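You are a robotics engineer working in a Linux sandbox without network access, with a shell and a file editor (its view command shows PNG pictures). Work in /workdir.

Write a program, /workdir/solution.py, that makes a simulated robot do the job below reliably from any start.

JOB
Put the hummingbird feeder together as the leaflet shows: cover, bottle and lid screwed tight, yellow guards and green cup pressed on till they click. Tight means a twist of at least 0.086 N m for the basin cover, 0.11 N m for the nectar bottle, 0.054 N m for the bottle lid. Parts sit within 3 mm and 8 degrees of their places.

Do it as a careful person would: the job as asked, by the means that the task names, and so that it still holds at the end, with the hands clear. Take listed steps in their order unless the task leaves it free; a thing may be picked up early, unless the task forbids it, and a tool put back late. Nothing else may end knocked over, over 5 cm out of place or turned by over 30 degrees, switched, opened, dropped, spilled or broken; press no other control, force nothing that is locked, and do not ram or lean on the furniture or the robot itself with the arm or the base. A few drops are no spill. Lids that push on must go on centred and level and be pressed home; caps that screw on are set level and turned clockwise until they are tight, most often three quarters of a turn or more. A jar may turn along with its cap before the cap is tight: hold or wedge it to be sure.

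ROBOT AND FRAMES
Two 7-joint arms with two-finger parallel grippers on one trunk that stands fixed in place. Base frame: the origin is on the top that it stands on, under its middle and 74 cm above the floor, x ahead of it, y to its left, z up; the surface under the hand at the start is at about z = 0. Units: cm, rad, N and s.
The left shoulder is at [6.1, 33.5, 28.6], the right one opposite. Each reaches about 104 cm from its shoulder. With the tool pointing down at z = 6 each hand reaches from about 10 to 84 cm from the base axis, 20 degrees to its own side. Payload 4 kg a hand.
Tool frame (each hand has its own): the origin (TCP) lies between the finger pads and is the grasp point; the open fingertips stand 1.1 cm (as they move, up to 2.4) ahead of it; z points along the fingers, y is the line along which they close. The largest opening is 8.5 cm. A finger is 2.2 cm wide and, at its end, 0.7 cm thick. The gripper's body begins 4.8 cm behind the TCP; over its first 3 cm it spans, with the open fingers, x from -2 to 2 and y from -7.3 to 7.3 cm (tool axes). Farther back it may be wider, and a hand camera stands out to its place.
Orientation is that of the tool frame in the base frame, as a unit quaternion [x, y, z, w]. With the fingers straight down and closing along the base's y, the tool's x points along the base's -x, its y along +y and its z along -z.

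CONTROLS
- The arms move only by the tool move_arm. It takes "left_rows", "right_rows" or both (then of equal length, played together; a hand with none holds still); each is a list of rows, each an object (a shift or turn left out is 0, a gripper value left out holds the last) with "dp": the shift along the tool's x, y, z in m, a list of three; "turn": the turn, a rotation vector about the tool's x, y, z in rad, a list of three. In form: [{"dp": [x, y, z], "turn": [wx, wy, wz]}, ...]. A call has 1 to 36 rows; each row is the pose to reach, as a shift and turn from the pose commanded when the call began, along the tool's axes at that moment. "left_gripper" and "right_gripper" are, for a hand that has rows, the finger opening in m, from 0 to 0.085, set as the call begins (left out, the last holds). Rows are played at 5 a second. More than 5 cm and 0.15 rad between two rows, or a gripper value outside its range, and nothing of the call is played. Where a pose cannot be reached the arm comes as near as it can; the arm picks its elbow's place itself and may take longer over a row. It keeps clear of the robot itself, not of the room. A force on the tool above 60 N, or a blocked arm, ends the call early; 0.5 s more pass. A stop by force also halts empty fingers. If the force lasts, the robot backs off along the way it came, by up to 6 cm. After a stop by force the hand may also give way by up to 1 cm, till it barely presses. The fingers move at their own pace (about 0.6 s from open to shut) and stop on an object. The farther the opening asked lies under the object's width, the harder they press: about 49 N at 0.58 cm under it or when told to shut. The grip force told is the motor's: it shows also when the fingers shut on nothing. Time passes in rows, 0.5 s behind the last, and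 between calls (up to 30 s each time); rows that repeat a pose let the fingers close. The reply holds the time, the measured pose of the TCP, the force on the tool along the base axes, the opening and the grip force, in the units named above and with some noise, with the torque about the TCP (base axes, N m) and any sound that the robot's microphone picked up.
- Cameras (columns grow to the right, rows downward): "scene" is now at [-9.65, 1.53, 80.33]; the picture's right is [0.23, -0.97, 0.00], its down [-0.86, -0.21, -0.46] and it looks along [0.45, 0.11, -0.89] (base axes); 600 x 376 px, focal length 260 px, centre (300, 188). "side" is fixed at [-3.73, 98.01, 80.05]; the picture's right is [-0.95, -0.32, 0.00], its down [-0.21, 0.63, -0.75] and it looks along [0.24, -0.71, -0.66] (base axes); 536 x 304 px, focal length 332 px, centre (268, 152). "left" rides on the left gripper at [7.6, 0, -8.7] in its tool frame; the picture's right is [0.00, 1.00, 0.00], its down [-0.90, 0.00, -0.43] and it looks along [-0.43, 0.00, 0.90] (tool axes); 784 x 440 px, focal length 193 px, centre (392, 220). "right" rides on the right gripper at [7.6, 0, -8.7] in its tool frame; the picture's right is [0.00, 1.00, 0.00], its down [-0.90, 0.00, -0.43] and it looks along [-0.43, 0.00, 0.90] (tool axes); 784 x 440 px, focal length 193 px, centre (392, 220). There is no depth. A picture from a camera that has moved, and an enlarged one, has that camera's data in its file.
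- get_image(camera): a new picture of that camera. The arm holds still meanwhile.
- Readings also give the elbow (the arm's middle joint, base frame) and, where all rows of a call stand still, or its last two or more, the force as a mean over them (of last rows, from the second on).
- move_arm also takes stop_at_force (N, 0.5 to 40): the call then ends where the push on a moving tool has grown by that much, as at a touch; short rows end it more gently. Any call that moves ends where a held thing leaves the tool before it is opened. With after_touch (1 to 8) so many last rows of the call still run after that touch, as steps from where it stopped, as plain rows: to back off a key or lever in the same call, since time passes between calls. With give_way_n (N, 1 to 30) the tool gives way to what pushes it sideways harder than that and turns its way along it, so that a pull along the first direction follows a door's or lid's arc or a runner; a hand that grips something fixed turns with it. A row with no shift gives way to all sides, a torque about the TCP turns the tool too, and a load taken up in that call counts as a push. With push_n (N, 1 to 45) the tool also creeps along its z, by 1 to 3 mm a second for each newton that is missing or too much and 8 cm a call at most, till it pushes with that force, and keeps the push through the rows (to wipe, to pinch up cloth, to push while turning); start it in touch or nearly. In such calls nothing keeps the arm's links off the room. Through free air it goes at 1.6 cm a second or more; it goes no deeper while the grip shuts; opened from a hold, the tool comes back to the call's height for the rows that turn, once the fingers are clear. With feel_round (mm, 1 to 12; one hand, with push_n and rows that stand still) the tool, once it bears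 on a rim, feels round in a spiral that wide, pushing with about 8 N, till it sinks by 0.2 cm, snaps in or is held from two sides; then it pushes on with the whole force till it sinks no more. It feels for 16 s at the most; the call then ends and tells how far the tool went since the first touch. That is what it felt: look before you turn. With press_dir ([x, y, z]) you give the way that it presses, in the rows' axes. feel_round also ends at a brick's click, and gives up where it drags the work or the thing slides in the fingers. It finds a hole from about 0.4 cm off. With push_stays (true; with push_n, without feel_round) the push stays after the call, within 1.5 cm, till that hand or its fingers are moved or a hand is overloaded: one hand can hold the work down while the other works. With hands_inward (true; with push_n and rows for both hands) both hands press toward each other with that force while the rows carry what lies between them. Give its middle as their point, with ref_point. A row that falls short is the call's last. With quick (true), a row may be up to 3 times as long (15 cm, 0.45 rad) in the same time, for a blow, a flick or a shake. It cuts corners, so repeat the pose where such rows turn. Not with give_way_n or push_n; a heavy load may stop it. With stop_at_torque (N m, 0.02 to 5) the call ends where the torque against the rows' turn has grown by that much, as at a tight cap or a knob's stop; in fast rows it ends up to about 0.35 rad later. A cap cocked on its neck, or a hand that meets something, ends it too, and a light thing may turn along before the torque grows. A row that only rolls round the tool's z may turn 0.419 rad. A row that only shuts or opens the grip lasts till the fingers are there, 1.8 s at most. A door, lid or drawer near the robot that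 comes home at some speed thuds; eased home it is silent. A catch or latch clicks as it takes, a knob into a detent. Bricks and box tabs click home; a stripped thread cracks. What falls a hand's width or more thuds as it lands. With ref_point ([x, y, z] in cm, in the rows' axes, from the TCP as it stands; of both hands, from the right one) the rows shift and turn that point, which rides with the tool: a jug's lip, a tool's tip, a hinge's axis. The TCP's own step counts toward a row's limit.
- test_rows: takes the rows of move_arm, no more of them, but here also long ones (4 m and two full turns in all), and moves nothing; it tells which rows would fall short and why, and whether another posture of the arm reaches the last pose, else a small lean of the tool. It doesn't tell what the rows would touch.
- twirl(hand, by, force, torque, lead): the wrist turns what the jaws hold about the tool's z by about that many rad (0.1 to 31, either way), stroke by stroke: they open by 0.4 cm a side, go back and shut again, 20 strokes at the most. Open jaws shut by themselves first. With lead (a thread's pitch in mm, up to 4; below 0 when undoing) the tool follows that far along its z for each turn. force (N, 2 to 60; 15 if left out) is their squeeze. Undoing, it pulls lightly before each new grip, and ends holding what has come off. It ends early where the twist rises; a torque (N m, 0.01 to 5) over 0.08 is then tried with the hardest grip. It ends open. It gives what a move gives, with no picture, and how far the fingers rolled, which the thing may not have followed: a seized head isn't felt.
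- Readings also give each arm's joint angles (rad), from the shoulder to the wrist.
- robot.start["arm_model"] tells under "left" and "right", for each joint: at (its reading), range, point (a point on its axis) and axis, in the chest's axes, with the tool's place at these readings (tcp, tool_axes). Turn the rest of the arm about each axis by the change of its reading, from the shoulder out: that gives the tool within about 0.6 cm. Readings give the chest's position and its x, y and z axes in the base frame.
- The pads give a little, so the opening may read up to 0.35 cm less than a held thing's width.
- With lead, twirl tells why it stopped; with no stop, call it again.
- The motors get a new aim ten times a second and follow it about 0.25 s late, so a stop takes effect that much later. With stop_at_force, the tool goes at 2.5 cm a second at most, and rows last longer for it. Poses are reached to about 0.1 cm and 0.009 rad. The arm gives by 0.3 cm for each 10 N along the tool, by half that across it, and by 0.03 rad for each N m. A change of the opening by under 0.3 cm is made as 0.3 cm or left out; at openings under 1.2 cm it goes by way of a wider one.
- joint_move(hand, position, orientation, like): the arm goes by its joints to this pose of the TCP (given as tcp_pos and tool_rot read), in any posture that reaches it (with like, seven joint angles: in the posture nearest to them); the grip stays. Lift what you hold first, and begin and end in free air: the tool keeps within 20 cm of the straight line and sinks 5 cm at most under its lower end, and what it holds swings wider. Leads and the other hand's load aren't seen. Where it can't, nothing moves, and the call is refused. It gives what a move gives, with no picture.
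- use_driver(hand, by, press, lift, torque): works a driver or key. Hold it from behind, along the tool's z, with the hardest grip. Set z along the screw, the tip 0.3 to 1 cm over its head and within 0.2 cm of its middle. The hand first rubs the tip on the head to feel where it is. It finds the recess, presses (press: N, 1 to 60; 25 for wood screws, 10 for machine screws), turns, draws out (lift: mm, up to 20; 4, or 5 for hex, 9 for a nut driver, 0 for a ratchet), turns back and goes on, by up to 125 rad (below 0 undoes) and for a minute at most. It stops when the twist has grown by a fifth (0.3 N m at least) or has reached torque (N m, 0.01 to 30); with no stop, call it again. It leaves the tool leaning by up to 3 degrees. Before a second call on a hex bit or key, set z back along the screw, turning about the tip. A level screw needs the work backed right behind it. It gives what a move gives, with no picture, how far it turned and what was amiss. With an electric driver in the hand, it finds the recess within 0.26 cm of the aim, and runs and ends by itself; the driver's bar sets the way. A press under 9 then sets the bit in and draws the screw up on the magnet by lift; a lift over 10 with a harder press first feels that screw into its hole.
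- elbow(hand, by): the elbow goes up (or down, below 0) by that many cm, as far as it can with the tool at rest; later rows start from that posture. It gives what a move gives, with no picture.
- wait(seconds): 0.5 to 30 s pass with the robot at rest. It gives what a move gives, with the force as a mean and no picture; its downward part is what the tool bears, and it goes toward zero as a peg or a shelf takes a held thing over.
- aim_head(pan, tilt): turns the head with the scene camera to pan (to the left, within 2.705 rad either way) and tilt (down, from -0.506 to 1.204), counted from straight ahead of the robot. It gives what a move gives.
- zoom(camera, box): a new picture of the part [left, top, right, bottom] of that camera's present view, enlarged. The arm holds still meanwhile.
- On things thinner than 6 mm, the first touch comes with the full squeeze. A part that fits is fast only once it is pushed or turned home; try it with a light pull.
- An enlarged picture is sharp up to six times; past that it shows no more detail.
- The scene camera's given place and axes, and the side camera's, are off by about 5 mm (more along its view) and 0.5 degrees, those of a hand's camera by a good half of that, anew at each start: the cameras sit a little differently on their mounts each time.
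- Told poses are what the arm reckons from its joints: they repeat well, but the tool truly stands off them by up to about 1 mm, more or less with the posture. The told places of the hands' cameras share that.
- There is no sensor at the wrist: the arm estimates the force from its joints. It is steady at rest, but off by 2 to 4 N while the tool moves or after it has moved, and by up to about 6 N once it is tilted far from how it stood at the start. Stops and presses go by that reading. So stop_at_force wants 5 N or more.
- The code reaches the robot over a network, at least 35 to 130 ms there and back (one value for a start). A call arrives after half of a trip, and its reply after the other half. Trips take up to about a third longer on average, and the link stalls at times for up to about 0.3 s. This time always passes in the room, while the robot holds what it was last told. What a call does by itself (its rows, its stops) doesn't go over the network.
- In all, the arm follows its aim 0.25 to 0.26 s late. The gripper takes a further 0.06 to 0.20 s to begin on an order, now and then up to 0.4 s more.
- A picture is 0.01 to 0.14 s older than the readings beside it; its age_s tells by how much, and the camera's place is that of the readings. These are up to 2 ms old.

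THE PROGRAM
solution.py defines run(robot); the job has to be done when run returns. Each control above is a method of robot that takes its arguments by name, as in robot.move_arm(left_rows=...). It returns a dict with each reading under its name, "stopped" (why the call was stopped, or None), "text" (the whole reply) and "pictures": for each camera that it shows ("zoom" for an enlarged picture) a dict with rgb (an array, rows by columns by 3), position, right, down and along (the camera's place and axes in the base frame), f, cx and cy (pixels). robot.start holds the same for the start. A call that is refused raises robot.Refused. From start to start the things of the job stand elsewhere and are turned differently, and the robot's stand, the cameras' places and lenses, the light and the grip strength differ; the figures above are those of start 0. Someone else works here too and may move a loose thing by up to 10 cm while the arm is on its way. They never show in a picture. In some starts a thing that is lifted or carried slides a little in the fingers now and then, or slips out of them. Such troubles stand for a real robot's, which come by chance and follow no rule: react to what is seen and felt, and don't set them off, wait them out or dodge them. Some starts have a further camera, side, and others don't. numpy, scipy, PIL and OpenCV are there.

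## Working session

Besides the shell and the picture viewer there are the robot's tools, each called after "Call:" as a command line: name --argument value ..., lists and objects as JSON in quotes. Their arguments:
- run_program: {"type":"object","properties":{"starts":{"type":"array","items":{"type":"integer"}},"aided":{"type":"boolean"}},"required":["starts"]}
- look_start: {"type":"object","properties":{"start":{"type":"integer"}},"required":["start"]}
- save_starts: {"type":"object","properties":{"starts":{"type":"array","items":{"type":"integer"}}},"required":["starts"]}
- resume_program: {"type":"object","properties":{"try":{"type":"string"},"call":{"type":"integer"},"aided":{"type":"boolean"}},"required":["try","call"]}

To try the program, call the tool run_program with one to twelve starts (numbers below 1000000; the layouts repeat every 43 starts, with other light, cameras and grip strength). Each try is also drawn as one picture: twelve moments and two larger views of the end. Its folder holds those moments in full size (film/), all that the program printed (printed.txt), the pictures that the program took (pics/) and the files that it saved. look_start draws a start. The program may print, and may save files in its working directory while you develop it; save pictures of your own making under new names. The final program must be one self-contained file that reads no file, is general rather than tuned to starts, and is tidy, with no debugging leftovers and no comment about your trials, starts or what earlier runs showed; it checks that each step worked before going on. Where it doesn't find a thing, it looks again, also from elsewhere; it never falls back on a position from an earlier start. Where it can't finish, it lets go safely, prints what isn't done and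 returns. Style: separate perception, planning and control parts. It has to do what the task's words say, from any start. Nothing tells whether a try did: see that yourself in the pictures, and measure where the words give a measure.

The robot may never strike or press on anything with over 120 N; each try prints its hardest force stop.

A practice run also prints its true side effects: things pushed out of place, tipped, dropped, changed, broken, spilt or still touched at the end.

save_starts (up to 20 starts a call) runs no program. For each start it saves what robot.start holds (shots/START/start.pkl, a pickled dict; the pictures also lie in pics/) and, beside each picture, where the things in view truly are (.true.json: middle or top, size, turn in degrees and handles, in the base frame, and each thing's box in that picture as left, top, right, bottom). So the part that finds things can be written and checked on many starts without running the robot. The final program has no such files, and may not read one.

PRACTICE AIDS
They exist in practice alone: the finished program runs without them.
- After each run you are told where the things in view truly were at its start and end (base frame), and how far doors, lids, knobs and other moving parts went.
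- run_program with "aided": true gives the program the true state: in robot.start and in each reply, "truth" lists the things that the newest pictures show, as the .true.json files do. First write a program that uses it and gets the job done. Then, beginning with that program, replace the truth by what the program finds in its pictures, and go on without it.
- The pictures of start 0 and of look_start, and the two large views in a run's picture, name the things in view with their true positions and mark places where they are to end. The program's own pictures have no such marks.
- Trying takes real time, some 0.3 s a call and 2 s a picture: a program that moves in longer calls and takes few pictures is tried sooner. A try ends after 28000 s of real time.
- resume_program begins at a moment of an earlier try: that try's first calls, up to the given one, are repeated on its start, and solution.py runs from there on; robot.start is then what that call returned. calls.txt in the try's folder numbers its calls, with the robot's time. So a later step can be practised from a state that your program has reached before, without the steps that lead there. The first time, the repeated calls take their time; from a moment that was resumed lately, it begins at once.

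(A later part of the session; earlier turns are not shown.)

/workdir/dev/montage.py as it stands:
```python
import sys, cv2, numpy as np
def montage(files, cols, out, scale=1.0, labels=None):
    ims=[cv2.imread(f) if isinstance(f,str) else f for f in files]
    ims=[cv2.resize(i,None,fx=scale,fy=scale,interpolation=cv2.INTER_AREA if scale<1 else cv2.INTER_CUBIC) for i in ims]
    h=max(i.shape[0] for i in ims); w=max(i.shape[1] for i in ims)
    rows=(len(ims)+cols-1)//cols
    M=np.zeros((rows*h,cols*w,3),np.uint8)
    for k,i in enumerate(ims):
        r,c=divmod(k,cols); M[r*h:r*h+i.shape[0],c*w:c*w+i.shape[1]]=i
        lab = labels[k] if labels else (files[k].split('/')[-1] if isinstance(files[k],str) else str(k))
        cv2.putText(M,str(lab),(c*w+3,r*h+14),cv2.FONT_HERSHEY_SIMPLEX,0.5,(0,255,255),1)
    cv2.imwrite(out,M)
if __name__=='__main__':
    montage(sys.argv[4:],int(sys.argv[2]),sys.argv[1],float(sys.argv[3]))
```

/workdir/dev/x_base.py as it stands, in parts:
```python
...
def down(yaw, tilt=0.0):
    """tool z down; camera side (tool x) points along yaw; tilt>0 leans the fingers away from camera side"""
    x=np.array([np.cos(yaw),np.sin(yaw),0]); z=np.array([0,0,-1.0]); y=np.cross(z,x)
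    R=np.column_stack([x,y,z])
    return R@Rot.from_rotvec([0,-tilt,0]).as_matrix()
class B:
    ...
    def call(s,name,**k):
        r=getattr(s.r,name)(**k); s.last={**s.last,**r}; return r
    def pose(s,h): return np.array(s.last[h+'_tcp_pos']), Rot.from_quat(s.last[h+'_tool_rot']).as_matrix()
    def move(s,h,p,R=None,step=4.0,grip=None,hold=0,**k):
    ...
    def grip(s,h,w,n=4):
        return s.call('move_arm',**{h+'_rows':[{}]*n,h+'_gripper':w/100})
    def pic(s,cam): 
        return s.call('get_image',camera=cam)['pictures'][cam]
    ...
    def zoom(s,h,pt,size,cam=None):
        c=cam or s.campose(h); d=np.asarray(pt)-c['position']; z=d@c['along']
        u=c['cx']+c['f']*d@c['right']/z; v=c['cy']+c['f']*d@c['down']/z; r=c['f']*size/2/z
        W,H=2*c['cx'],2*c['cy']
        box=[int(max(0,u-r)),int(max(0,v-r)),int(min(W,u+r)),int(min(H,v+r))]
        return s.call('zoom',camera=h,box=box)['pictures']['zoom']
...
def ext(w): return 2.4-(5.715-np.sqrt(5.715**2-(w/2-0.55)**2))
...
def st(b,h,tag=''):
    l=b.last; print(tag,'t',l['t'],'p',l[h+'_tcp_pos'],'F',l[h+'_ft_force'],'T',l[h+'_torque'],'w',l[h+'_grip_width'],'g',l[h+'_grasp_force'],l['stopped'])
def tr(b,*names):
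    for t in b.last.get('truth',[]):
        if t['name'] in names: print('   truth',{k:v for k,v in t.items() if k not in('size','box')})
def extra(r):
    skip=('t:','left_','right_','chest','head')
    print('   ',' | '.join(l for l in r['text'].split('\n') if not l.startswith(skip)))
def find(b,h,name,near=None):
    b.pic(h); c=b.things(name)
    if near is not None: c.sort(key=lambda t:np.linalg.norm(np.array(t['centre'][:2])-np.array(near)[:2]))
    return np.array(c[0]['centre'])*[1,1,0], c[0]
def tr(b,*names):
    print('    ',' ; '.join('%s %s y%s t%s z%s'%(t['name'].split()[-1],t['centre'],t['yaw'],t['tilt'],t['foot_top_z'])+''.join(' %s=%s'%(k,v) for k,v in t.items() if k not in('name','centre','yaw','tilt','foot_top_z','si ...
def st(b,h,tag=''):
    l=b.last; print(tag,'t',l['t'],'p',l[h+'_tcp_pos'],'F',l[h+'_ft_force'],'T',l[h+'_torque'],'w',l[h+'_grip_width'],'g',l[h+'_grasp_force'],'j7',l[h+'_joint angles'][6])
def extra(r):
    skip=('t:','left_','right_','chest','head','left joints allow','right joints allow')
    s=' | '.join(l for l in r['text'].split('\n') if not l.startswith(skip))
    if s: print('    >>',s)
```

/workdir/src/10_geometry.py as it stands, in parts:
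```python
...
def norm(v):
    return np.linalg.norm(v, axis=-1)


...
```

View /workdir/view/m.png

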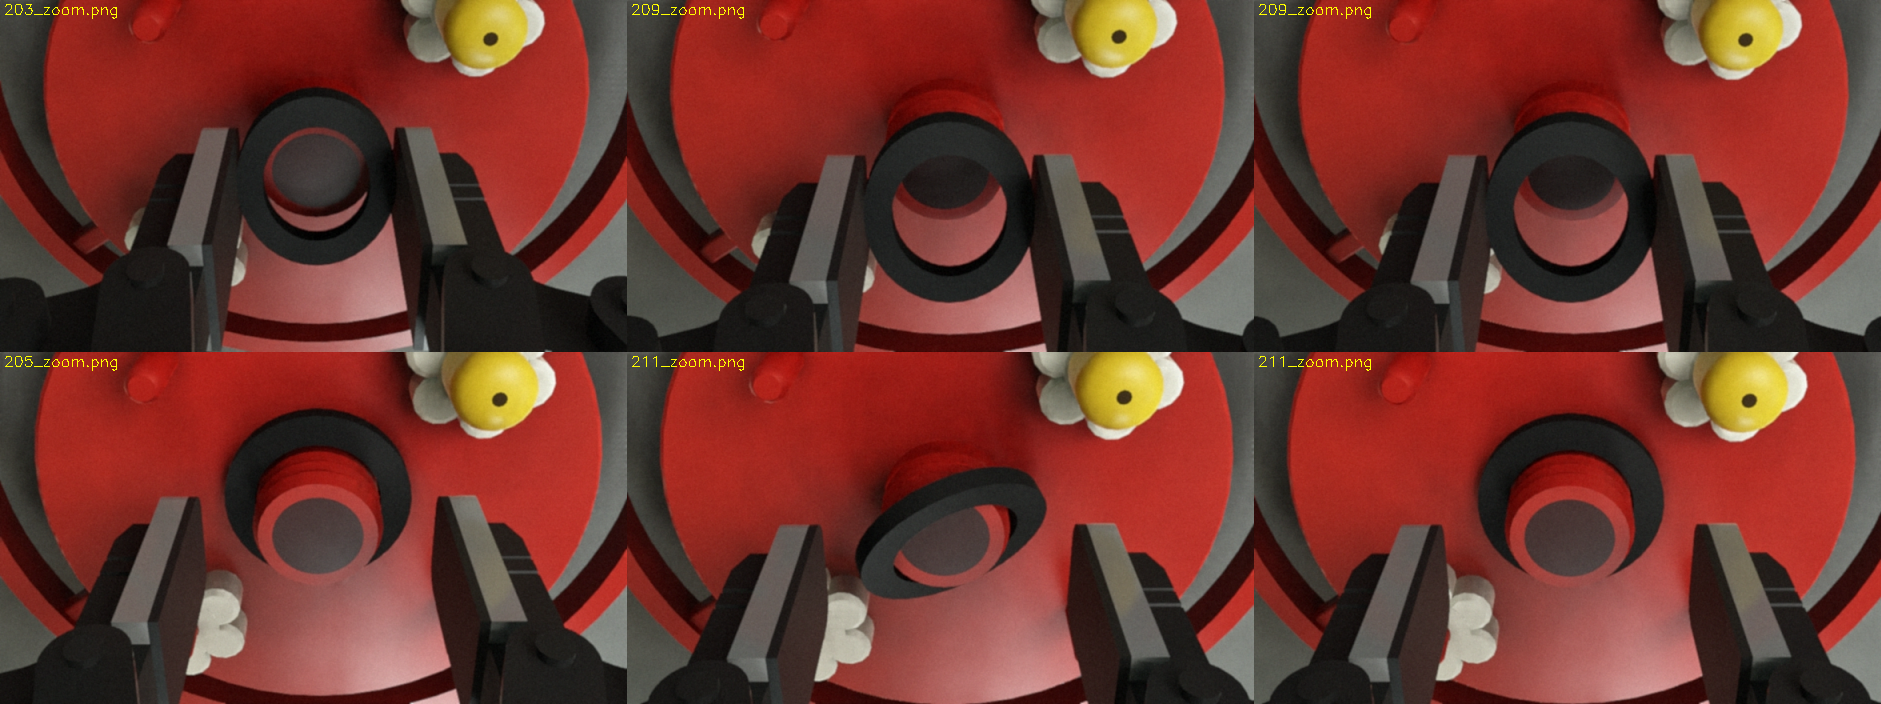

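```bash
cd /workdir && cat > dev/e_seal.py <<'EOF'
M,DX,DY='drop',0,0.13
def run(robot):
    b=B(robot); h='left'; o='right'
    C=np.array([32.855,18.241,0]); RC=b.pose(h)[1]; dz=1.93
    P=C+RC@[DX,DY,0]+[0,0,5.62+dz]
    b.move(h,P,RC,step=1)
    for i in range(4):
        p,R=b.pose(h); e=R.T@(P-p); print('   err',np.round(e,2))
        if np.hypot(*e[:2])<0.025: break
        b.call('move_arm',left_rows=[{'dp':list((e+[0,0,z])/100)} for z in (-1,-1,-0.5,0)])
    print(M,DX,DY,'actual',np.round(RC.T@(p-C),2)[:2],'w',b.last[h+'_grip_width']); b.zoom(h,C+[0,0,5.5],7)
    if M=='push':
        r=b.move(h,p-[0,0,1.3],step=0.15,stop_at_force=5); st(b,h,'down'); b.pic(h); tr(b,'seal ring')
    b.grip(h,4.5); b.zoom(h,C+[0,0,5],7); b.pic(h); tr(b,'seal ring')
EOF
cat dev/x_base.py dev/e_seal.py > solution.py
```

```text
(no output)
```

Call:
resume_program --try "018_start0" --call 166 --aided true

```text
start 0: the program ran to its end; ended at 266 s after 5 calls; force stops 0; side effects: none; picture: runs/021_start0/film.png
truly, at the start (base frame, cm): feeder basin middle [32.6, 19.2, 1.7], turned -111.0 degrees; perch ring middle [36.8, 41.0, 0.5], turned 106.0 degrees; port flower middle [51.0, -4.2, 0.4], turned 167.0 degrees; port flower middle [26.0, -25.6, 0.4], turned -123.0 degrees; port flower middle [52.5, -13.0, 0.4], turned -135.0 degrees; port flower middle [27.4, 2.6, 0.4], turned 2.0 degrees; seal ring middle [43.2, 3.5, 1.5], turned -79.0 degrees; basin cover middle [30.6, 60.6, 1.5], turned 168.0 degrees; bee guard middle [36.5, 8.0, 0.7], turned 98.0 degrees; bee guard middle [22.5, 6.1, 0.7], turned -76.0 degrees; bee guard middle [27.3, 7.9, 0.7], turned 96.0 degrees; nectar bottle middle [46.4, -31.1, 2.6], turned 13.0 degrees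; bottle lid middle [39.9, -7.5, 1.2], turned -120.0 degrees; ant moat middle [24.1, -17.0, 2.4], turned 40.0 degrees; drying block middle [43.2, 3.5, 0.7], turned -79.0 degrees; leaflet middle [61.6, 25.0, 13.3], turned -94.0 degrees
truly, at the end (base frame, cm): feeder basin middle [32.9, 18.2, 1.7], turned -93.0 degrees; perch ring middle [32.9, 18.1, 2.1], turned 125.0 degrees; port flower middle [37.3, 18.1, 4.2], turned 167.0 degrees; port flower middle [26.0, -25.6, 0.4], turned -123.0 degrees; port flower middle [52.5, -13.0, 0.4], turned -135.0 degrees; port flower middle [28.4, 18.2, 4.2], turned -5.0 degrees; seal ring middle [32.7, 18.4, 5.1], turned -51.0 degrees; basin cover middle [32.9, 18.2, 4.0], turned 180.0 degrees; bee guard middle [36.5, 8.0, 0.7], turned 98.0 degrees; bee guard middle [22.5, 6.1, 0.7], turned -76.0 degrees; bee guard middle [28.5, 18.2, 5.3], turned 106.0 degrees; nectar bottle middle [46.4, -31.1, 2.6], turned 13.0 degrees; bottle lid middle [39.9, -7.5, 1.2], turned -120.0 degrees; ant moat middle [24.1, -17.0, 2.4], turned 40.0 degrees; drying block middle [43.2, 3.5, 0.7], turned -79.0 degrees; leaflet middle [61.6, 25.0, 13.3], turned -94.0 degrees
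   err [0.   0.02 0.05]
drop 0 0.13 actual [-0.04  0.04] w 3.15
     ring [32.7, 18.4, 5.1] y-51.0 t35 z[3.6, 6.6]
```

```bash
cd /workdir && sed -i "s/^M,DX,DY=.*/M,DX,DY='drop',-0.13,0/" solution.py
```

```text
(no output)
```

Call:
resume_program --try "018_start0" --call 166 --aided true

```text
start 0: the program ran to its end; ended at 266 s after 5 calls; force stops 0; side effects: none; picture: runs/022_start0/film.png
truly, at the start (base frame, cm): feeder basin middle [32.6, 19.2, 1.7], turned -111.0 degrees; perch ring middle [36.8, 41.0, 0.5], turned 106.0 degrees; port flower middle [51.0, -4.2, 0.4], turned 167.0 degrees; port flower middle [26.0, -25.6, 0.4], turned -123.0 degrees; port flower middle [52.5, -13.0, 0.4], turned -135.0 degrees; port flower middle [27.4, 2.6, 0.4], turned 2.0 degrees; seal ring middle [43.2, 3.5, 1.5], turned -79.0 degrees; basin cover middle [30.6, 60.6, 1.5], turned 168.0 degrees; bee guard middle [36.5, 8.0, 0.7], turned 98.0 degrees; bee guard middle [22.5, 6.1, 0.7], turned -76.0 degrees; bee guard middle [27.3, 7.9, 0.7], turned 96.0 degrees; nectar bottle middle [46.4, -31.1, 2.6], turned 13.0 degrees; bottle lid middle [39.9, -7.5, 1.2], turned -120.0 degrees; ant moat middle [24.1, -17.0, 2.4], turned 40.0 degrees; drying block middle [43.2, 3.5, 0.7], turned -79.0 degrees; leaflet middle [61.6, 25.0, 13.3], turned -94.0 degrees
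truly, at the end (base frame, cm): feeder basin middle [32.9, 18.2, 1.7], turned -93.0 degrees; perch ring middle [32.9, 18.1, 2.1], turned 125.0 degrees; port flower middle [37.3, 18.1, 4.2], turned 167.0 degrees; port flower middle [26.0, -25.6, 0.4], turned -123.0 degrees; port flower middle [52.5, -13.0, 0.4], turned -135.0 degrees; port flower middle [28.4, 18.2, 4.2], turned -5.0 degrees; seal ring middle [33.1, 18.2, 5.1], turned -56.0 degrees; basin cover middle [32.9, 18.2, 4.0], turned 180.0 degrees; bee guard middle [36.5, 8.0, 0.7], turned 98.0 degrees; bee guard middle [22.5, 6.1, 0.7], turned -76.0 degrees; bee guard middle [28.5, 18.2, 5.3], turned 106.0 degrees; nectar bottle middle [46.4, -31.1, 2.6], turned 13.0 degrees; bottle lid middle [39.9, -7.5, 1.2], turned -120.0 degrees; ant moat middle [24.1, -17.0, 2.4], turned 40.0 degrees; drying block middle [43.2, 3.5, 0.7], turned -79.0 degrees; leaflet middle [61.6, 25.0, 13.3], turned -94.0 degrees
   err [-0.01  0.02  0.02]
drop -0.13 0 actual [-0.16 -0.08] w 3.15
     ring [33.1, 18.2, 5.1] y-56.0 t36 z[3.4, 6.8]
```

```bash
cd /workdir && cat > dev/e_seal.py <<'EOF'
M,DX,DY='push',0,0.13
def run(robot):
    b=B(robot); h='left'; o='right'
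    C=np.array([32.855,18.241,0]); RC=b.pose(h)[1]; dz=1.93
    P=C+RC@[DX,DY,0]+[0,0,5.62+dz]
    b.move(h,P,RC,step=1)
    for i in range(4):
        p,R=b.pose(h); e=R.T@(P-p); print('   err',np.round(e,2))
        if np.hypot(*e[:2])<0.025: break
        b.call('move_arm',left_rows=[{'dp':list((e+[0,0,z])/100)} for z in (-1,-1,-0.5,0)])
    for i in range(4):
        r=b.call('move_arm',left_rows=[{'dp':[0,0,0.001*k]} for k in (1,2)],stop_at_force=5); st(b,h,'down'); extra(r); b.zoom(h,C+[0,0,5],7); b.pic(h); tr(b,'seal ring')
        if b.last[h+'_grasp_force']>10: break
    r=b.call('move_arm',left_rows=[{}]*3,push_n=6,feel_round=3); st(b,h,'feel'); extra(r); b.zoom(h,C+[0,0,5],7); b.pic(h); tr(b,'seal ring','basin cover')
    b.grip(h,4.5); b.zoom(h,C+[0,0,5],7); b.pic(h); tr(b,'seal ring')
EOF
cat dev/x_base.py dev/e_seal.py > solution.py
```

```text
(no output)
```

Call:
resume_program --try "018_start0" --call 166 --aided true

```text
start 0: the program ran to its end; ended at 289 s after 19 calls; force stops 0; side effects: none; picture: runs/023_start0/film.png
truly, at the start (base frame, cm): feeder basin middle [32.6, 19.2, 1.7], turned -111.0 degrees; perch ring middle [36.8, 41.0, 0.5], turned 106.0 degrees; port flower middle [51.0, -4.2, 0.4], turned 167.0 degrees; port flower middle [26.0, -25.6, 0.4], turned -123.0 degrees; port flower middle [52.5, -13.0, 0.4], turned -135.0 degrees; port flower middle [27.4, 2.6, 0.4], turned 2.0 degrees; seal ring middle [43.2, 3.5, 1.5], turned -79.0 degrees; basin cover middle [30.6, 60.6, 1.5], turned 168.0 degrees; bee guard middle [36.5, 8.0, 0.7], turned 98.0 degrees; bee guard middle [22.5, 6.1, 0.7], turned -76.0 degrees; bee guard middle [27.3, 7.9, 0.7], turned 96.0 degrees; nectar bottle middle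 [46.4, -31.1, 2.6], turned 13.0 degrees; bottle lid middle [39.9, -7.5, 1.2], turned -120.0 degrees; ant moat middle [24.1, -17.0, 2.4], turned 40.0 degrees; drying block middle [43.2, 3.5, 0.7], turned -79.0 degrees; leaflet middle [61.6, 25.0, 13.3], turned -94.0 degrees
truly, at the end (base frame, cm): feeder basin middle [32.5, 18.2, 1.7], turned -92.0 degrees; perch ring middle [32.5, 18.2, 2.1], turned 125.0 degrees; port flower middle [36.9, 18.2, 4.2], turned 168.0 degrees; port flower middle [26.0, -25.6, 0.4], turned -123.0 degrees; port flower middle [52.5, -13.0, 0.4], turned -135.0 degrees; port flower middle [28.1, 18.2, 4.2], turned -4.0 degrees; seal ring middle [32.5, 18.2, 4.0], turned -53.0 degrees; basin cover middle [32.5, 18.2, 4.0], turned -180.0 degrees; bee guard middle [36.5, 8.0, 0.7], turned 98.0 degrees; bee guard middle [22.5, 6.1, 0.7], turned -76.0 degrees; bee guard middle [28.1, 18.2, 5.3], turned 107.0 degrees; nectar bottle middle [46.4, -31.1, 2.6], turned 13.0 degrees; bottle lid middle [39.9, -7.5, 1.2], turned -120.0 degrees; ant moat middle [24.1, -17.0, 2.4], turned 40.0 degrees; drying block middle [43.2, 3.5, 0.7], turned -79.0 degrees; leaflet middle [61.6, 25.0, 13.3], turned -94.0 degrees
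   err [0.   0.02 0.05]
down t 264.8 p [32.8, 18.32, 7.41] F [-0.2, -0.5, 2.0] T [0.07, -0.04, -0.04] w 3.15 g 1.4 j7 1.175
     ring [32.8, 18.3, 5.7] y-47.0 t1 z[5.4, 5.9]
down t 266.0 p [32.81, 18.34, 7.18] F [-0.4, -0.4, 2.5] T [0.1, 0.06, -0.04] w 3.15 g 1.4 j7 1.168
     ring [32.8, 18.3, 5.6] y-49.0 t2 z[5.3, 5.9]
down t 267.1 p [32.78, 18.34, 6.95] F [-1.5, -0.3, 2.2] T [0.06, 0.06, -0.08] w 3.13 g 1.6 j7 1.161
     ring [32.7, 18.2, 5.6] y-51.0 t3 z[5.3, 6.0]
down t 268.2 p [32.8, 18.37, 6.8] F [-1.0, -0.2, 1.5] T [0.01, 0.02, -0.03] w 3.15 g 0.9 j7 1.155
     ring [32.7, 18.2, 5.6] y-51.0 t4 z[5.3, 6.0]
feel t 286.9 p [32.47, 18.31, 6.03] F [-0.6, -6.7, 7.5] T [0.37, 0.4, -0.1] w 3.96 g 48.7 j7 1.141
    >> the left tool went since the first touch: [-0.4, 0.04, 0.0]
     ring [32.4, 18.2, 5.2] y-52.0 t6 z[4.7, 5.6] ; cover [32.5, 18.2, 4.0] y-180.0 t0 z[2.6, 5.5]
     ring [32.5, 18.2, 4.0] y-53.0 t0 z[3.8, 4.2]
```

```bash
cd /workdir && sed -i "s/^M,DX,DY=.*/M,DX,DY='push',-0.13,0/" solution.py
```

```text
(no output)
```

Call:
resume_program --try "018_start0" --call 166 --aided true

```text
start 0: the program ran to its end; ended at 289 s after 19 calls; force stops 0; side effects: none; picture: runs/024_start0/film.png
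truly, at the start (base frame, cm): feeder basin middle [32.6, 19.2, 1.7], turned -111.0 degrees; perch ring middle [36.8, 41.0, 0.5], turned 106.0 degrees; port flower middle [51.0, -4.2, 0.4], turned 167.0 degrees; port flower middle [26.0, -25.6, 0.4], turned -123.0 degrees; port flower middle [52.5, -13.0, 0.4], turned -135.0 degrees; port flower middle [27.4, 2.6, 0.4], turned 2.0 degrees; seal ring middle [43.2, 3.5, 1.5], turned -79.0 degrees; basin cover middle [30.6, 60.6, 1.5], turned 168.0 degrees; bee guard middle [36.5, 8.0, 0.7], turned 98.0 degrees; bee guard middle [22.5, 6.1, 0.7], turned -76.0 degrees; bee guard middle [27.3, 7.9, 0.7], turned 96.0 degrees; nectar bottle middle [46.4, -31.1, 2.6], turned 13.0 degrees; bottle lid middle [39.9, -7.5, 1.2], turned -120.0 degrees; ant moat middle [24.1, -17.0, 2.4], turned 40.0 degrees; drying block middle [43.2, 3.5, 0.7], turned -79.0 degrees; leaflet middle [61.6, 25.0, 13.3], turned -94.0 degrees
truly, at the end (base frame, cm): feeder basin middle [33.1, 18.3, 1.7], turned -91.0 degrees; perch ring middle [33.1, 18.3, 2.1], turned 127.0 degrees; port flower middle [37.5, 18.5, 4.2], turned 169.0 degrees; port flower middle [26.0, -25.6, 0.4], turned -123.0 degrees; port flower middle [52.5, -13.0, 0.4], turned -135.0 degrees; port flower middle [28.7, 18.2, 4.2], turned -3.0 degrees; seal ring middle [33.1, 18.4, 4.0], turned -32.0 degrees; basin cover middle [33.1, 18.3, 4.0], turned -179.0 degrees; bee guard middle [36.5, 8.0, 0.7], turned 98.0 degrees; bee guard middle [22.5, 6.1, 0.7], turned -76.0 degrees; bee guard middle [28.7, 18.2, 5.3], turned 108.0 degrees; nectar bottle middle [46.4, -31.1, 2.6], turned 13.0 degrees; bottle lid middle [39.9, -7.5, 1.2], turned -120.0 degrees; ant moat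 middle [24.1, -17.0, 2.4], turned 40.0 degrees; drying block middle [43.2, 3.5, 0.7], turned -79.0 degrees; leaflet middle [61.6, 25.0, 13.3], turned -94.0 degrees
   err [-0.01  0.02  0.02]
down t 264.8 p [32.99, 18.33, 7.42] F [-0.9, -0.8, 2.2] T [0.12, -0.08, -0.02] w 3.15 g 1.5 j7 1.18
     ring [33.0, 18.3, 5.7] y-47.0 t0 z[5.5, 5.9]
down t 265.9 p [33.03, 18.3, 7.16] F [0.0, -1.3, 1.9] T [0.19, 0.01, -0.05] w 3.15 g 0.4 j7 1.171
     ring [33.0, 18.2, 5.7] y-43.0 t1 z[5.4, 5.9]
down t 267.1 p [33.02, 18.31, 7.02] F [-0.3, -0.9, 2.9] T [0.05, -0.22, -0.08] w 3.13 g 0.5 j7 1.166
     ring [32.9, 18.1, 5.6] y-39.0 t2 z[5.4, 5.9]
down t 268.2 p [32.96, 18.28, 6.73] F [-0.3, -1.1, 1.9] T [0.11, 0.08, -0.01] w 3.15 g 0.7 j7 1.154
     ring [32.8, 18.0, 5.6] y-32.0 t3 z[5.3, 5.9]
feel t 286.1 p [33.32, 18.58, 6.02] F [0.0, -3.1, 4.1] T [0.06, -0.15, 0.02] w 3.84 g 48.7 j7 1.182
    >> the left tool went since the first touch: [0.3, 0.29, -0.28]
     ring [33.1, 18.3, 5.2] y-32.0 t6 z[4.8, 5.7] ; cover [33.1, 18.3, 4.0] y-179.0 t0 z[2.6, 5.5]
     ring [33.1, 18.4, 4.0] y-32.0 t0 z[3.8, 4.2]
```

```bash
cd /workdir && cat > dev/e_seal.py <<'EOF'
M,DX,DY='push',-0.2,0
def run(robot):
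    b=B(robot); h='left'; o='right'
    C=np.array([32.855,18.241,0]); RC=b.pose(h)[1]; dz=1.93
    P=C+RC@[DX,DY,0]+[0,0,5.62+dz]
    b.move(h,P,RC,step=1)
    rows=[[0,0,0.25],[0,0,0.5]]
    for k in range(24):
        a=k*np.pi/4; r=0.28*min(1,(k+1)/4,(23-k)/3)
        rows.append([r*np.cos(a),r*np.sin(a),0.5+0.75*k/23])
    last=np.zeros(3)
    for part in (rows[:10],rows[10:18],rows[18:]):
        r=b.call('move_arm',left_rows=[{'dp':list((np.array(d)-last)/100)} for d in part]); last=np.array(part[-1]); st(b,h,'down'); extra(r); b.zoom(h,C+[0,0,5],7); b.pic(h); tr(b,'seal ring','basin cover')
    b.grip(h,4.5); b.pic(h); tr(b,'seal ring')
EOF
cat dev/x_base.py dev/e_seal.py > solution.py
```

```text
(no output)
```

Call:
resume_program --try "018_start0" --call 166 --aided true

```text
start 0: the program ran to its end; ended at 272 s after 12 calls; force stops 0; side effects: none; picture: runs/025_start0/film.png
truly, at the start (base frame, cm): feeder basin middle [32.6, 19.2, 1.7], turned -111.0 degrees; perch ring middle [36.8, 41.0, 0.5], turned 106.0 degrees; port flower middle [51.0, -4.2, 0.4], turned 167.0 degrees; port flower middle [26.0, -25.6, 0.4], turned -123.0 degrees; port flower middle [52.5, -13.0, 0.4], turned -135.0 degrees; port flower middle [27.4, 2.6, 0.4], turned 2.0 degrees; seal ring middle [43.2, 3.5, 1.5], turned -79.0 degrees; basin cover middle [30.6, 60.6, 1.5], turned 168.0 degrees; bee guard middle [36.5, 8.0, 0.7], turned 98.0 degrees; bee guard middle [22.5, 6.1, 0.7], turned -76.0 degrees; bee guard middle [27.3, 7.9, 0.7], turned 96.0 degrees; nectar bottle middle [46.4, -31.1, 2.6], turned 13.0 degrees; bottle lid middle [39.9, -7.5, 1.2], turned -120.0 degrees; ant moat middle [24.1, -17.0, 2.4], turned 40.0 degrees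; drying block middle [43.2, 3.5, 0.7], turned -79.0 degrees; leaflet middle [61.6, 25.0, 13.3], turned -94.0 degrees
truly, at the end (base frame, cm): feeder basin middle [32.8, 18.3, 1.7], turned -92.0 degrees; perch ring middle [32.9, 18.2, 2.1], turned 126.0 degrees; port flower middle [37.2, 18.3, 4.2], turned 168.0 degrees; port flower middle [26.0, -25.6, 0.4], turned -123.0 degrees; port flower middle [52.5, -13.0, 0.4], turned -135.0 degrees; port flower middle [28.5, 18.2, 4.2], turned -4.0 degrees; seal ring middle [33.1, 18.4, 5.1], turned -31.0 degrees; basin cover middle [32.8, 18.3, 4.0], turned -180.0 degrees; bee guard middle [36.5, 8.0, 0.7], turned 98.0 degrees; bee guard middle [22.5, 6.1, 0.7], turned -76.0 degrees; bee guard middle [28.4, 18.3, 5.3], turned 107.0 degrees; nectar bottle middle [46.4, -31.1, 2.6], turned 13.0 degrees; bottle lid middle [39.9, -7.5, 1.2], turned -120.0 degrees; ant moat middle [24.1, -17.0, 2.4], turned 40.0 degrees; drying block middle [43.2, 3.5, 0.7], turned -79.0 degrees; leaflet middle [61.6, 25.0, 13.3], turned -94.0 degrees
down t 266.4 p [33.08, 18.07, 6.83] F [-0.7, -1.7, 1.2] T [0.19, 0.03, 0.01] w 3.13 g 1.1 j7 1.155
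     ring [33.2, 18.1, 5.6] y-39.0 t6 z[5.1, 6.1] ; cover [32.9, 18.1, 4.0] y180.0 t0 z[2.6, 5.5]
down t 268.8 p [33.04, 18.08, 6.52] F [-0.4, -0.9, 1.6] T [-0.08, -0.04, 0.13] w 3.61 g 14.7 j7 1.145
     ring [33.1, 18.1, 5.6] y-33.0 t11 z[4.9, 6.3] ; cover [32.8, 18.1, 4.0] y180.0 t0 z[2.6, 5.5]
down t 270.6 p [33.2, 18.45, 6.41] F [-1.1, -0.3, 1.7] T [-0.02, -0.03, 0.02] w 3.47 g 8.3 j7 1.154
    >> stopped in row 6 (left hand): the held thing left the tool; the commanded pose is now the measured one
     ring [33.3, 18.4, 5.7] y-33.0 t16 z[4.8, 6.6] ; cover [32.8, 18.3, 4.0] y-180.0 t0 z[2.6, 5.5]
     ring [33.1, 18.4, 5.1] y-31.0 t37 z[3.3, 7.0]
```

```bash
cd /workdir && sed -i "s/^M,DX,DY=.*/M,DX,DY='push',0,0.2/" solution.py
```

```text
(no output)
```

Call:
resume_program --try "018_start0" --call 166 --aided true

```text
start 0: the program ran to its end; ended at 273 s after 12 calls; force stops 0; side effects: none; picture: runs/026_start0/film.png
truly, at the start (base frame, cm): feeder basin middle [32.6, 19.2, 1.7], turned -111.0 degrees; perch ring middle [36.8, 41.0, 0.5], turned 106.0 degrees; port flower middle [51.0, -4.2, 0.4], turned 167.0 degrees; port flower middle [26.0, -25.6, 0.4], turned -123.0 degrees; port flower middle [52.5, -13.0, 0.4], turned -135.0 degrees; port flower middle [27.4, 2.6, 0.4], turned 2.0 degrees; seal ring middle [43.2, 3.5, 1.5], turned -79.0 degrees; basin cover middle [30.6, 60.6, 1.5], turned 168.0 degrees; bee guard middle [36.5, 8.0, 0.7], turned 98.0 degrees; bee guard middle [22.5, 6.1, 0.7], turned -76.0 degrees; bee guard middle [27.3, 7.9, 0.7], turned 96.0 degrees; nectar bottle middle [46.4, -31.1, 2.6], turned 13.0 degrees; bottle lid middle [39.9, -7.5, 1.2], turned -120.0 degrees; ant moat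 middle [24.1, -17.0, 2.4], turned 40.0 degrees; drying block middle [43.2, 3.5, 0.7], turned -79.0 degrees; leaflet middle [61.6, 25.0, 13.3], turned -94.0 degrees
truly, at the end (base frame, cm): feeder basin middle [32.8, 18.0, 1.7], turned -91.0 degrees; perch ring middle [32.8, 18.0, 2.1], turned 126.0 degrees; port flower middle [37.2, 18.2, 4.2], turned 169.0 degrees; port flower middle [26.0, -25.6, 0.4], turned -123.0 degrees; port flower middle [52.5, -13.0, 0.4], turned -135.0 degrees; port flower middle [28.4, 18.0, 4.2], turned -4.0 degrees; seal ring middle [32.8, 18.2, 5.1], turned -54.0 degrees; basin cover middle [32.8, 18.0, 4.0], turned -179.0 degrees; bee guard middle [36.5, 8.0, 0.7], turned 98.0 degrees; bee guard middle [22.5, 6.1, 0.7], turned -76.0 degrees; bee guard middle [28.4, 18.0, 5.3], turned 108.0 degrees; nectar bottle middle [46.4, -31.1, 2.6], turned 13.0 degrees; bottle lid middle [39.9, -7.5, 1.2], turned -120.0 degrees; ant moat middle [24.1, -17.0, 2.4], turned 40.0 degrees; drying block middle [43.2, 3.5, 0.7], turned -79.0 degrees; leaflet middle [61.6, 25.0, 13.3], turned -94.0 degrees
down t 266.4 p [32.78, 18.08, 6.83] F [-0.7, -1.7, 1.5] T [0.17, 0.09, 0.07] w 3.15 g 1.3 j7 1.148
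     ring [32.8, 18.0, 5.6] y-51.0 t2 z[5.4, 5.9] ; cover [33.0, 18.0, 4.0] y-180.0 t0 z[2.6, 5.5]
down t 268.8 p [32.89, 18.12, 6.58] F [1.1, 0.7, 2.3] T [-0.04, -0.1, 0.05] w 3.96 g 48.9 j7 1.141
     ring [32.9, 18.1, 5.5] y-52.0 t9 z[4.9, 6.1] ; cover [32.9, 18.1, 4.0] y-179.0 t0 z[2.6, 5.5]
down t 271.1 p [32.71, 18.37, 6.56] F [-2.8, 0.6, 10.7] T [-0.16, -0.17, 0.06] w 3.96 g 48.9 j7 1.148
     ring [32.7, 18.3, 5.5] y-52.0 t9 z[4.9, 6.1] ; cover [32.8, 18.0, 4.0] y-179.0 t0 z[2.6, 5.5]
     ring [32.8, 18.2, 5.1] y-54.0 t28 z[3.6, 6.5]
```

```bash
cd /workdir && cat > dev/e_seal.py <<'EOF'
def run(robot):
    b=B(robot); h='left'; o='right'
    C=np.array([32.855,18.241,0]); RC=down(np.radians(225))
    def exact(P,R):
        b.move(h,P,R,step=1)
        for i in range(3):
            p,R1=b.pose(h); e=R1.T@(P-p); w=Rot.from_matrix(R1.T@R).as_rotvec(); print('   err',np.round(e,2),np.round(w,3))
            if np.linalg.norm(e)<0.04: break
            b.call('move_arm',left_rows=[{'dp':list((e+[0,0,z])/100),'turn':list(w)} for z in (-1,-1,-0.5,0)])
    R=down(np.radians(191)); c,t=find(b,h,'seal ring'); b.move(h,c+[0,0,6],grip=2.1); y=R[:,1]
    exact(c+y*1.39+[0,0,1.48+ext(1.2)],R); b.zoom(h,c+[0,0,1.5],6); b.grip(h,0.9,5); st(b,h,'wall'); b.zoom(h,c+[0,0,1.5],6); b.pic(h); tr(b,'seal ring')
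    dz=b.pose(h)[0][2]-1.3
    b.move(h,c+[0,0,10],step=1.5); c2,t=find(b,h,'seal ring'); tr(b,'seal ring'); st(b,h,'up'); print(R.T@(c2-b.pose(h)[0]*[1,1,0])); b.zoom(h,c+[0,0,8],6)
    b.move(h,C+RC[:,1]*1.39+[0,0,10],RC,step=2)
    for d in ((0,0),(0.15,0),(0,0.15),(0,-0.15)):
        exact(C+RC@[d[0],1.39+d[1],0]+[0,0,5.8+dz],RC); b.zoom(h,C+[0,0,5.5],7)
        r=b.call('move_arm',left_rows=[{'dp':[0,0,0.001*k]} for k in range(1,9)],stop_at_force=5); st(b,h,'down%s'%(d,)); b.pic(h); tr(b,'seal ring','basin cover')
        if d!=(0,0):
            r=b.call('move_arm',left_rows=[{}]*3,push_n=6,feel_round=3); st(b,h,'feel'); extra(r); b.pic(h); tr(b,'seal ring','basin cover')
        b.zoom(h,C+[0,0,5.5],7); b.move(h,b.pose(h)[0]+[0,0,2])
EOF
cat dev/x_base.py dev/e_seal.py > solution.py
```

```text
(no output)
```

Call:
resume_program --try "018_start0" --call 160 --aided true

```text
start 0: the program ran to its end; ended at 351 s after 54 calls; force stops 0; side effects: none; picture: runs/027_start0/film.png
truly, at the start (base frame, cm): feeder basin middle [32.6, 19.2, 1.7], turned -111.0 degrees; perch ring middle [36.8, 41.0, 0.5], turned 106.0 degrees; port flower middle [51.0, -4.2, 0.4], turned 167.0 degrees; port flower middle [26.0, -25.6, 0.4], turned -123.0 degrees; port flower middle [52.5, -13.0, 0.4], turned -135.0 degrees; port flower middle [27.4, 2.6, 0.4], turned 2.0 degrees; seal ring middle [43.2, 3.5, 1.5], turned -79.0 degrees; basin cover middle [30.6, 60.6, 1.5], turned 168.0 degrees; bee guard middle [36.5, 8.0, 0.7], turned 98.0 degrees; bee guard middle [22.5, 6.1, 0.7], turned -76.0 degrees; bee guard middle [27.3, 7.9, 0.7], turned 96.0 degrees; nectar bottle middle [46.4, -31.1, 2.6], turned 13.0 degrees; bottle lid middle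 [39.9, -7.5, 1.2], turned -120.0 degrees; ant moat middle [24.1, -17.0, 2.4], turned 40.0 degrees; drying block middle [43.2, 3.5, 0.7], turned -79.0 degrees; leaflet middle [61.6, 25.0, 13.3], turned -94.0 degrees
truly, at the end (base frame, cm): feeder basin middle [32.8, 18.2, 1.7], turned -94.0 degrees; perch ring middle [32.8, 18.2, 2.1], turned 124.0 degrees; port flower middle [37.2, 18.1, 4.2], turned 167.0 degrees; port flower middle [26.0, -25.6, 0.4], turned -123.0 degrees; port flower middle [52.5, -13.0, 0.4], turned -135.0 degrees; port flower middle [28.4, 18.3, 4.2], turned -5.0 degrees; seal ring middle [43.2, 3.6, 1.5], turned -78.0 degrees; basin cover middle [32.8, 18.2, 4.0], turned 179.0 degrees; bee guard middle [36.5, 8.0, 0.7], turned 98.0 degrees; bee guard middle [22.5, 6.1, 0.7], turned -76.0 degrees; bee guard middle [28.4, 18.3, 5.3], turned 106.0 degrees; nectar bottle middle [46.4, -31.1, 2.6], turned 13.0 degrees; bottle lid middle [39.9, -7.5, 1.2], turned -120.0 degrees; ant moat middle [24.1, -17.0, 2.4], turned 40.0 degrees; drying block middle [43.2, 3.5, 0.7], turned -79.0 degrees; leaflet middle [61.6, 25.0, 13.3], turned -94.0 degrees
    0.002]
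wall t 263.6 p [42.95, 4.9, 3.95] F [-1.1, -0.8, 2.2] T [0.19, -0.19, 0.09] w 0.81 g 0.0 j7 1.611
     ring [43.2, 3.6, 1.6] y-78.0 t7 z[1.1, 2.0]
     ring [43.2, 3.6, 1.5] y-78.0 t0 z[1.3, 1.7]
up t 265.3 p [43.17, 3.52, 10.01] F [-1.0, -0.6, 0.4] T [0.08, -0.28, -0.23] w 0.81 g 0.1 j7 1.679
[-0.04471354  0.0728059   0.        ]
   err [-0.03 -0.04 -0.02] [ 0.004 -0.005 -0.001]
   err [0.05 0.03 0.08] [-0.002  0.004 -0.001]
   err [-0.05 -0.02 -0.07] [ 0.004 -0.005 -0.001]
down(0, 0) t 275.6 p [31.91, 19.21, 7.87] F [-0.1, -1.4, 3.0] T [0.27, -0.04, 0.05] w 0.81 g 0.0 j7 1.183
     ring [43.2, 3.6, 1.5] y-78.0 t0 z[1.3, 1.7] ; cover [32.9, 18.2, 4.0] y180.0 t0 z[2.6, 5.5]
   err [-0.   -0.05 -0.03] [-0.001  0.002 -0.001]
   err [-0.06  0.04 -0.01] [-0.002  0.004  0.007]
   err [-0.01 -0.08  0.01] [ 0.004 -0.005 -0.001]
down(0.15, 0) t 284.1 p [31.86, 19.1, 7.88] F [0.1, -0.4, 2.0] T [0.12, -0.1, 0.03] w 0.81 g 0.0 j7 1.182
     ring [43.2, 3.6, 1.5] y-78.0 t0 z[1.3, 1.7] ; cover [32.9, 18.2, 4.0] y180.0 t0 z[2.6, 5.5]
feel t 301.1 p [32.05, 19.35, 7.86] F [-4.0, -2.4, 7.0] T [-0.16, -0.1, -0.17] w 0.81 g 0.1 j7 1.211
    >> the left tool went since the first touch: [0.16, 0.26, -0.01]
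     ring [43.2, 3.6, 1.5] y-78.0 t0 z[1.3, 1.7] ; cover [32.8, 18.2, 4.0] y179.0 t0 z[2.6, 5.5]
   err [-0.02 -0.03 -0.03] [-0.003  0.003  0.   ]
   err [0.07 0.05 0.  ] [-0.    -0.004  0.   ]
   err [-0.05  0.02  0.04] [0.002 0.005 0.   ]
down(0, 0.15) t 309.5 p [31.82, 19.35, 7.9] F [-0.5, -1.2, 2.5] T [0.26, 0.08, -0.03] w 0.81 g 0.0 j7 1.178
     ring [43.2, 3.6, 1.5] y-78.0 t0 z[1.3, 1.7] ; cover [32.9, 18.2, 4.0] y179.0 t0 z[2.6, 5.5]
feel t 326.8 p [31.59, 19.21, 7.86] F [0.9, -4.2, 8.4] T [0.13, -0.09, -0.04] w 0.85 g 0.8 j7 1.176
    >> the left tool went since the first touch: [-0.24, -0.12, -0.01]
     ring [43.2, 3.6, 1.5] y-78.0 t0 z[1.3, 1.7] ; cover [32.8, 18.2, 4.0] y179.0 t0 z[2.6, 5.5]
   err [ 0.05  0.01 -0.02] [-0.    -0.004 -0.006]
   err [ 0.    0.03 -0.02] [0.001 0.009 0.   ]
down(0, -0.15) t 332.5 p [32.03, 19.16, 7.88] F [0.3, -1.1, 1.5] T [0.14, 0.05, -0.06] w 0.81 g 0.0 j7 1.169
     ring [43.2, 3.6, 1.5] y-78.0 t0 z[1.3, 1.7] ; cover [32.8, 18.2, 4.0] y179.0 t0 z[2.6, 5.5]
feel t 349.6 p [31.84, 19.32, 7.87] F [-3.0, -4.6, 8.5] T [-0.04, -0.12, -0.1] w 0.81 g 0.6 j7 1.199
    >> the left tool went since the first touch: [-0.2, 0.2, -0.01]
     ring [43.2, 3.6, 1.5] y-78.0 t0 z[1.3, 1.7] ; cover [32.8, 18.2, 4.0] y179.0 t0 z[2.6, 5.5]
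```

```bash
cd /workdir && head -5 runs/027_start0/printed.txt; python3 dev/montage.py view/m.png 3 0.8 $(ls runs/027_start0/pics/*zoom.png | tail -11|head -3); cat > dev/e_pos.py <<'EOF'
def run(robot):
    b=B(robot); h='left'
    rng=np.random.default_rng(0); R=down(np.radians(200)); P0=np.array([38,14,12.])
    b.move(h,P0,R)
    def err(P): 
        p,R1=b.pose(h); return R1.T@(P-p), Rot.from_matrix(R1.T@R).as_rotvec()
    for mode in ('int','int_w','dither','hold'):
      for k in range(3):
        P=P0+rng.uniform(-2,2,3); b.move(h,P,R,step=1); out=[]
        for i in range(6):
            e,w=err(P); out.append('%.2f,%.2f,%.2f(%d)'%(*e,1000*np.linalg.norm(w)))
            if mode=='int': rows=[{'dp':list(e/100)}]
            if mode=='int_w': rows=[{'dp':list(e/100),'turn':list(w)}]
            if mode=='hold': rows=[{}]*5
            if mode=='dither': rows=[{'dp':list((e*(i>0)+0.3*(1-j/10)*np.array([np.cos(j*2.1),np.sin(j*2.1),0]))/100)} for j in range(11)]
            b.call('move_arm',left_rows=rows)
        print(mode,' '.join(out))
EOF
cat dev/x_base.py dev/e_pos.py > solution.py
```

```text
   err [0.06 0.02 0.02] [-0.004  0.004 -0.006]
   err [ 0.03 -0.    0.04] [0.004 0.    0.   ]
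   err [-0.06  0.04 -0.11] [0.004 0.    0.002]
wall t 263.6 p [42.95, 4.9, 3.95] F [-1.1, -0.8, 2.2] T [0.19, -0.19, 0.09] w 0.81 g 0.0 j7 1.611
     ring [43.2, 3.6, 1.6] y-78.0 t7 z[1.1, 2.0]
```

Call:
run_program --starts '[0]'

```text
start 0: the program ran to its end; ended at 123 s after 85 calls; force stops 0; side effects: none; picture: runs/028_start0/film.png
truly, at the start (base frame, cm): feeder basin middle [32.6, 19.2, 1.7], turned -111.0 degrees; perch ring middle [36.8, 41.0, 0.5], turned 106.0 degrees; port flower middle [51.0, -4.2, 0.4], turned 167.0 degrees; port flower middle [26.0, -25.6, 0.4], turned -123.0 degrees; port flower middle [52.5, -13.0, 0.4], turned -135.0 degrees; port flower middle [27.4, 2.6, 0.4], turned 2.0 degrees; seal ring middle [43.2, 3.5, 1.5], turned -79.0 degrees; basin cover middle [30.6, 60.6, 1.5], turned 168.0 degrees; bee guard middle [36.5, 8.0, 0.7], turned 98.0 degrees; bee guard middle [22.5, 6.1, 0.7], turned -76.0 degrees; bee guard middle [27.3, 7.9, 0.7], turned 96.0 degrees; nectar bottle middle [46.4, -31.1, 2.6], turned 13.0 degrees; bottle lid middle [39.9, -7.5, 1.2], turned -120.0 degrees; ant moat middle [24.1, -17.0, 2.4], turned 40.0 degrees; drying block middle [43.2, 3.5, 0.7], turned -79.0 degrees; leaflet middle [61.6, 25.0, 13.3], turned -94.0 degrees
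truly, at the end (base frame, cm): feeder basin middle [32.6, 19.2, 1.7], turned -111.0 degrees; perch ring middle [36.8, 41.0, 0.5], turned 106.0 degrees; port flower middle [51.0, -4.2, 0.4], turned 167.0 degrees; port flower middle [26.0, -25.6, 0.4], turned -123.0 degrees; port flower middle [52.5, -13.0, 0.4], turned -135.0 degrees; port flower middle [27.4, 2.6, 0.4], turned 2.0 degrees; seal ring middle [43.2, 3.5, 1.5], turned -79.0 degrees; basin cover middle [30.6, 60.6, 1.5], turned 168.0 degrees; bee guard middle [36.5, 8.0, 0.7], turned 98.0 degrees; bee guard middle [22.5, 6.1, 0.7], turned -76.0 degrees; bee guard middle [27.3, 7.9, 0.7], turned 96.0 degrees; nectar bottle middle [46.4, -31.1, 2.6], turned 13.0 degrees; bottle lid middle [39.9, -7.5, 1.2], turned -120.0 degrees; ant moat middle [24.1, -17.0, 2.4], turned 40.0 degrees; drying block middle [43.2, 3.5, 0.7], turned -79.0 degrees; leaflet middle [61.6, 25.0, 13.3], turned -94.0 degrees
int 0.09,-0.04,-0.03(8) -0.07,0.04,-0.05(6) 0.05,-0.08,0.06(8) -0.05,0.07,-0.04(8) 0.07,-0.04,0.05(8) -0.03,-0.04,-0.06(8)
int 0.04,-0.01,-0.02(3) 0.04,-0.01,-0.04(4) -0.08,-0.01,0.09(4) 0.03,-0.02,-0.01(4) 0.03,-0.02,-0.00(4) 0.03,-0.02,-0.00(4)
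int -0.03,0.01,0.02(6) -0.05,-0.02,0.03(6) 0.05,-0.01,-0.07(6) -0.06,-0.03,-0.00(6) 0.05,-0.02,0.03(6) 0.02,0.10,0.02(6)
int_w -0.01,-0.00,-0.02(4) -0.00,0.00,-0.01(6) -0.00,0.01,-0.03(8) -0.02,0.01,0.07(5) -0.01,0.02,-0.01(6) -0.02,0.01,-0.03(5)
int_w -0.03,0.03,-0.01(4) -0.03,-0.03,-0.05(4) 0.09,-0.02,0.06(6) -0.03,-0.06,-0.05(4) -0.02,0.09,0.03(4) -0.02,-0.05,0.04(4)
int_w -0.05,0.05,-0.03(4) -0.02,-0.02,-0.03(6) 0.04,0.03,0.06(4) -0.04,0.04,-0.08(4) 0.06,-0.07,0.04(6) -0.05,-0.01,0.04(9)
dither -0.01,0.02,-0.01(4) -0.02,-0.01,-0.04(4) -0.01,-0.02,0.03(6) -0.05,0.00,-0.01(4) 0.05,0.04,-0.03(4) -0.07,-0.03,0.01(4)
dither -0.05,-0.00,0.03(4) 0.01,0.05,0.06(4) 0.02,-0.03,-0.07(4) -0.02,-0.03,-0.02(4) 0.01,0.05,0.07(4) -0.02,-0.00,-0.04(4)
dither -0.02,-0.04,0.01(4) -0.05,0.04,0.03(4) -0.04,-0.06,-0.05(4) 0.06,-0.03,0.00(4) 0.01,0.03,-0.01(4) 0.01,0.04,0.00(4)
hold -0.03,-0.03,-0.01(4) -0.01,-0.04,0.12(3) -0.01,-0.04,0.12(3) -0.01,-0.04,0.12(3) -0.01,-0.04,0.12(3) -0.01,-0.04,0.12(3)
hold -0.01,-0.03,-0.03(3) -0.01,-0.05,-0.03(3) -0.01,-0.05,-0.04(3) -0.01,-0.05,-0.04(3) -0.01,-0.05,-0.04(3) -0.01,-0.05,-0.03(3)
hold 0.01,-0.01,0.01(8) 0.01,0.02,-0.00(8) 0.01,0.02,0.01(8) 0.01,0.02,0.01(8) 0.01,0.02,0.01(8) 0.01,0.02,0.01(8)
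```

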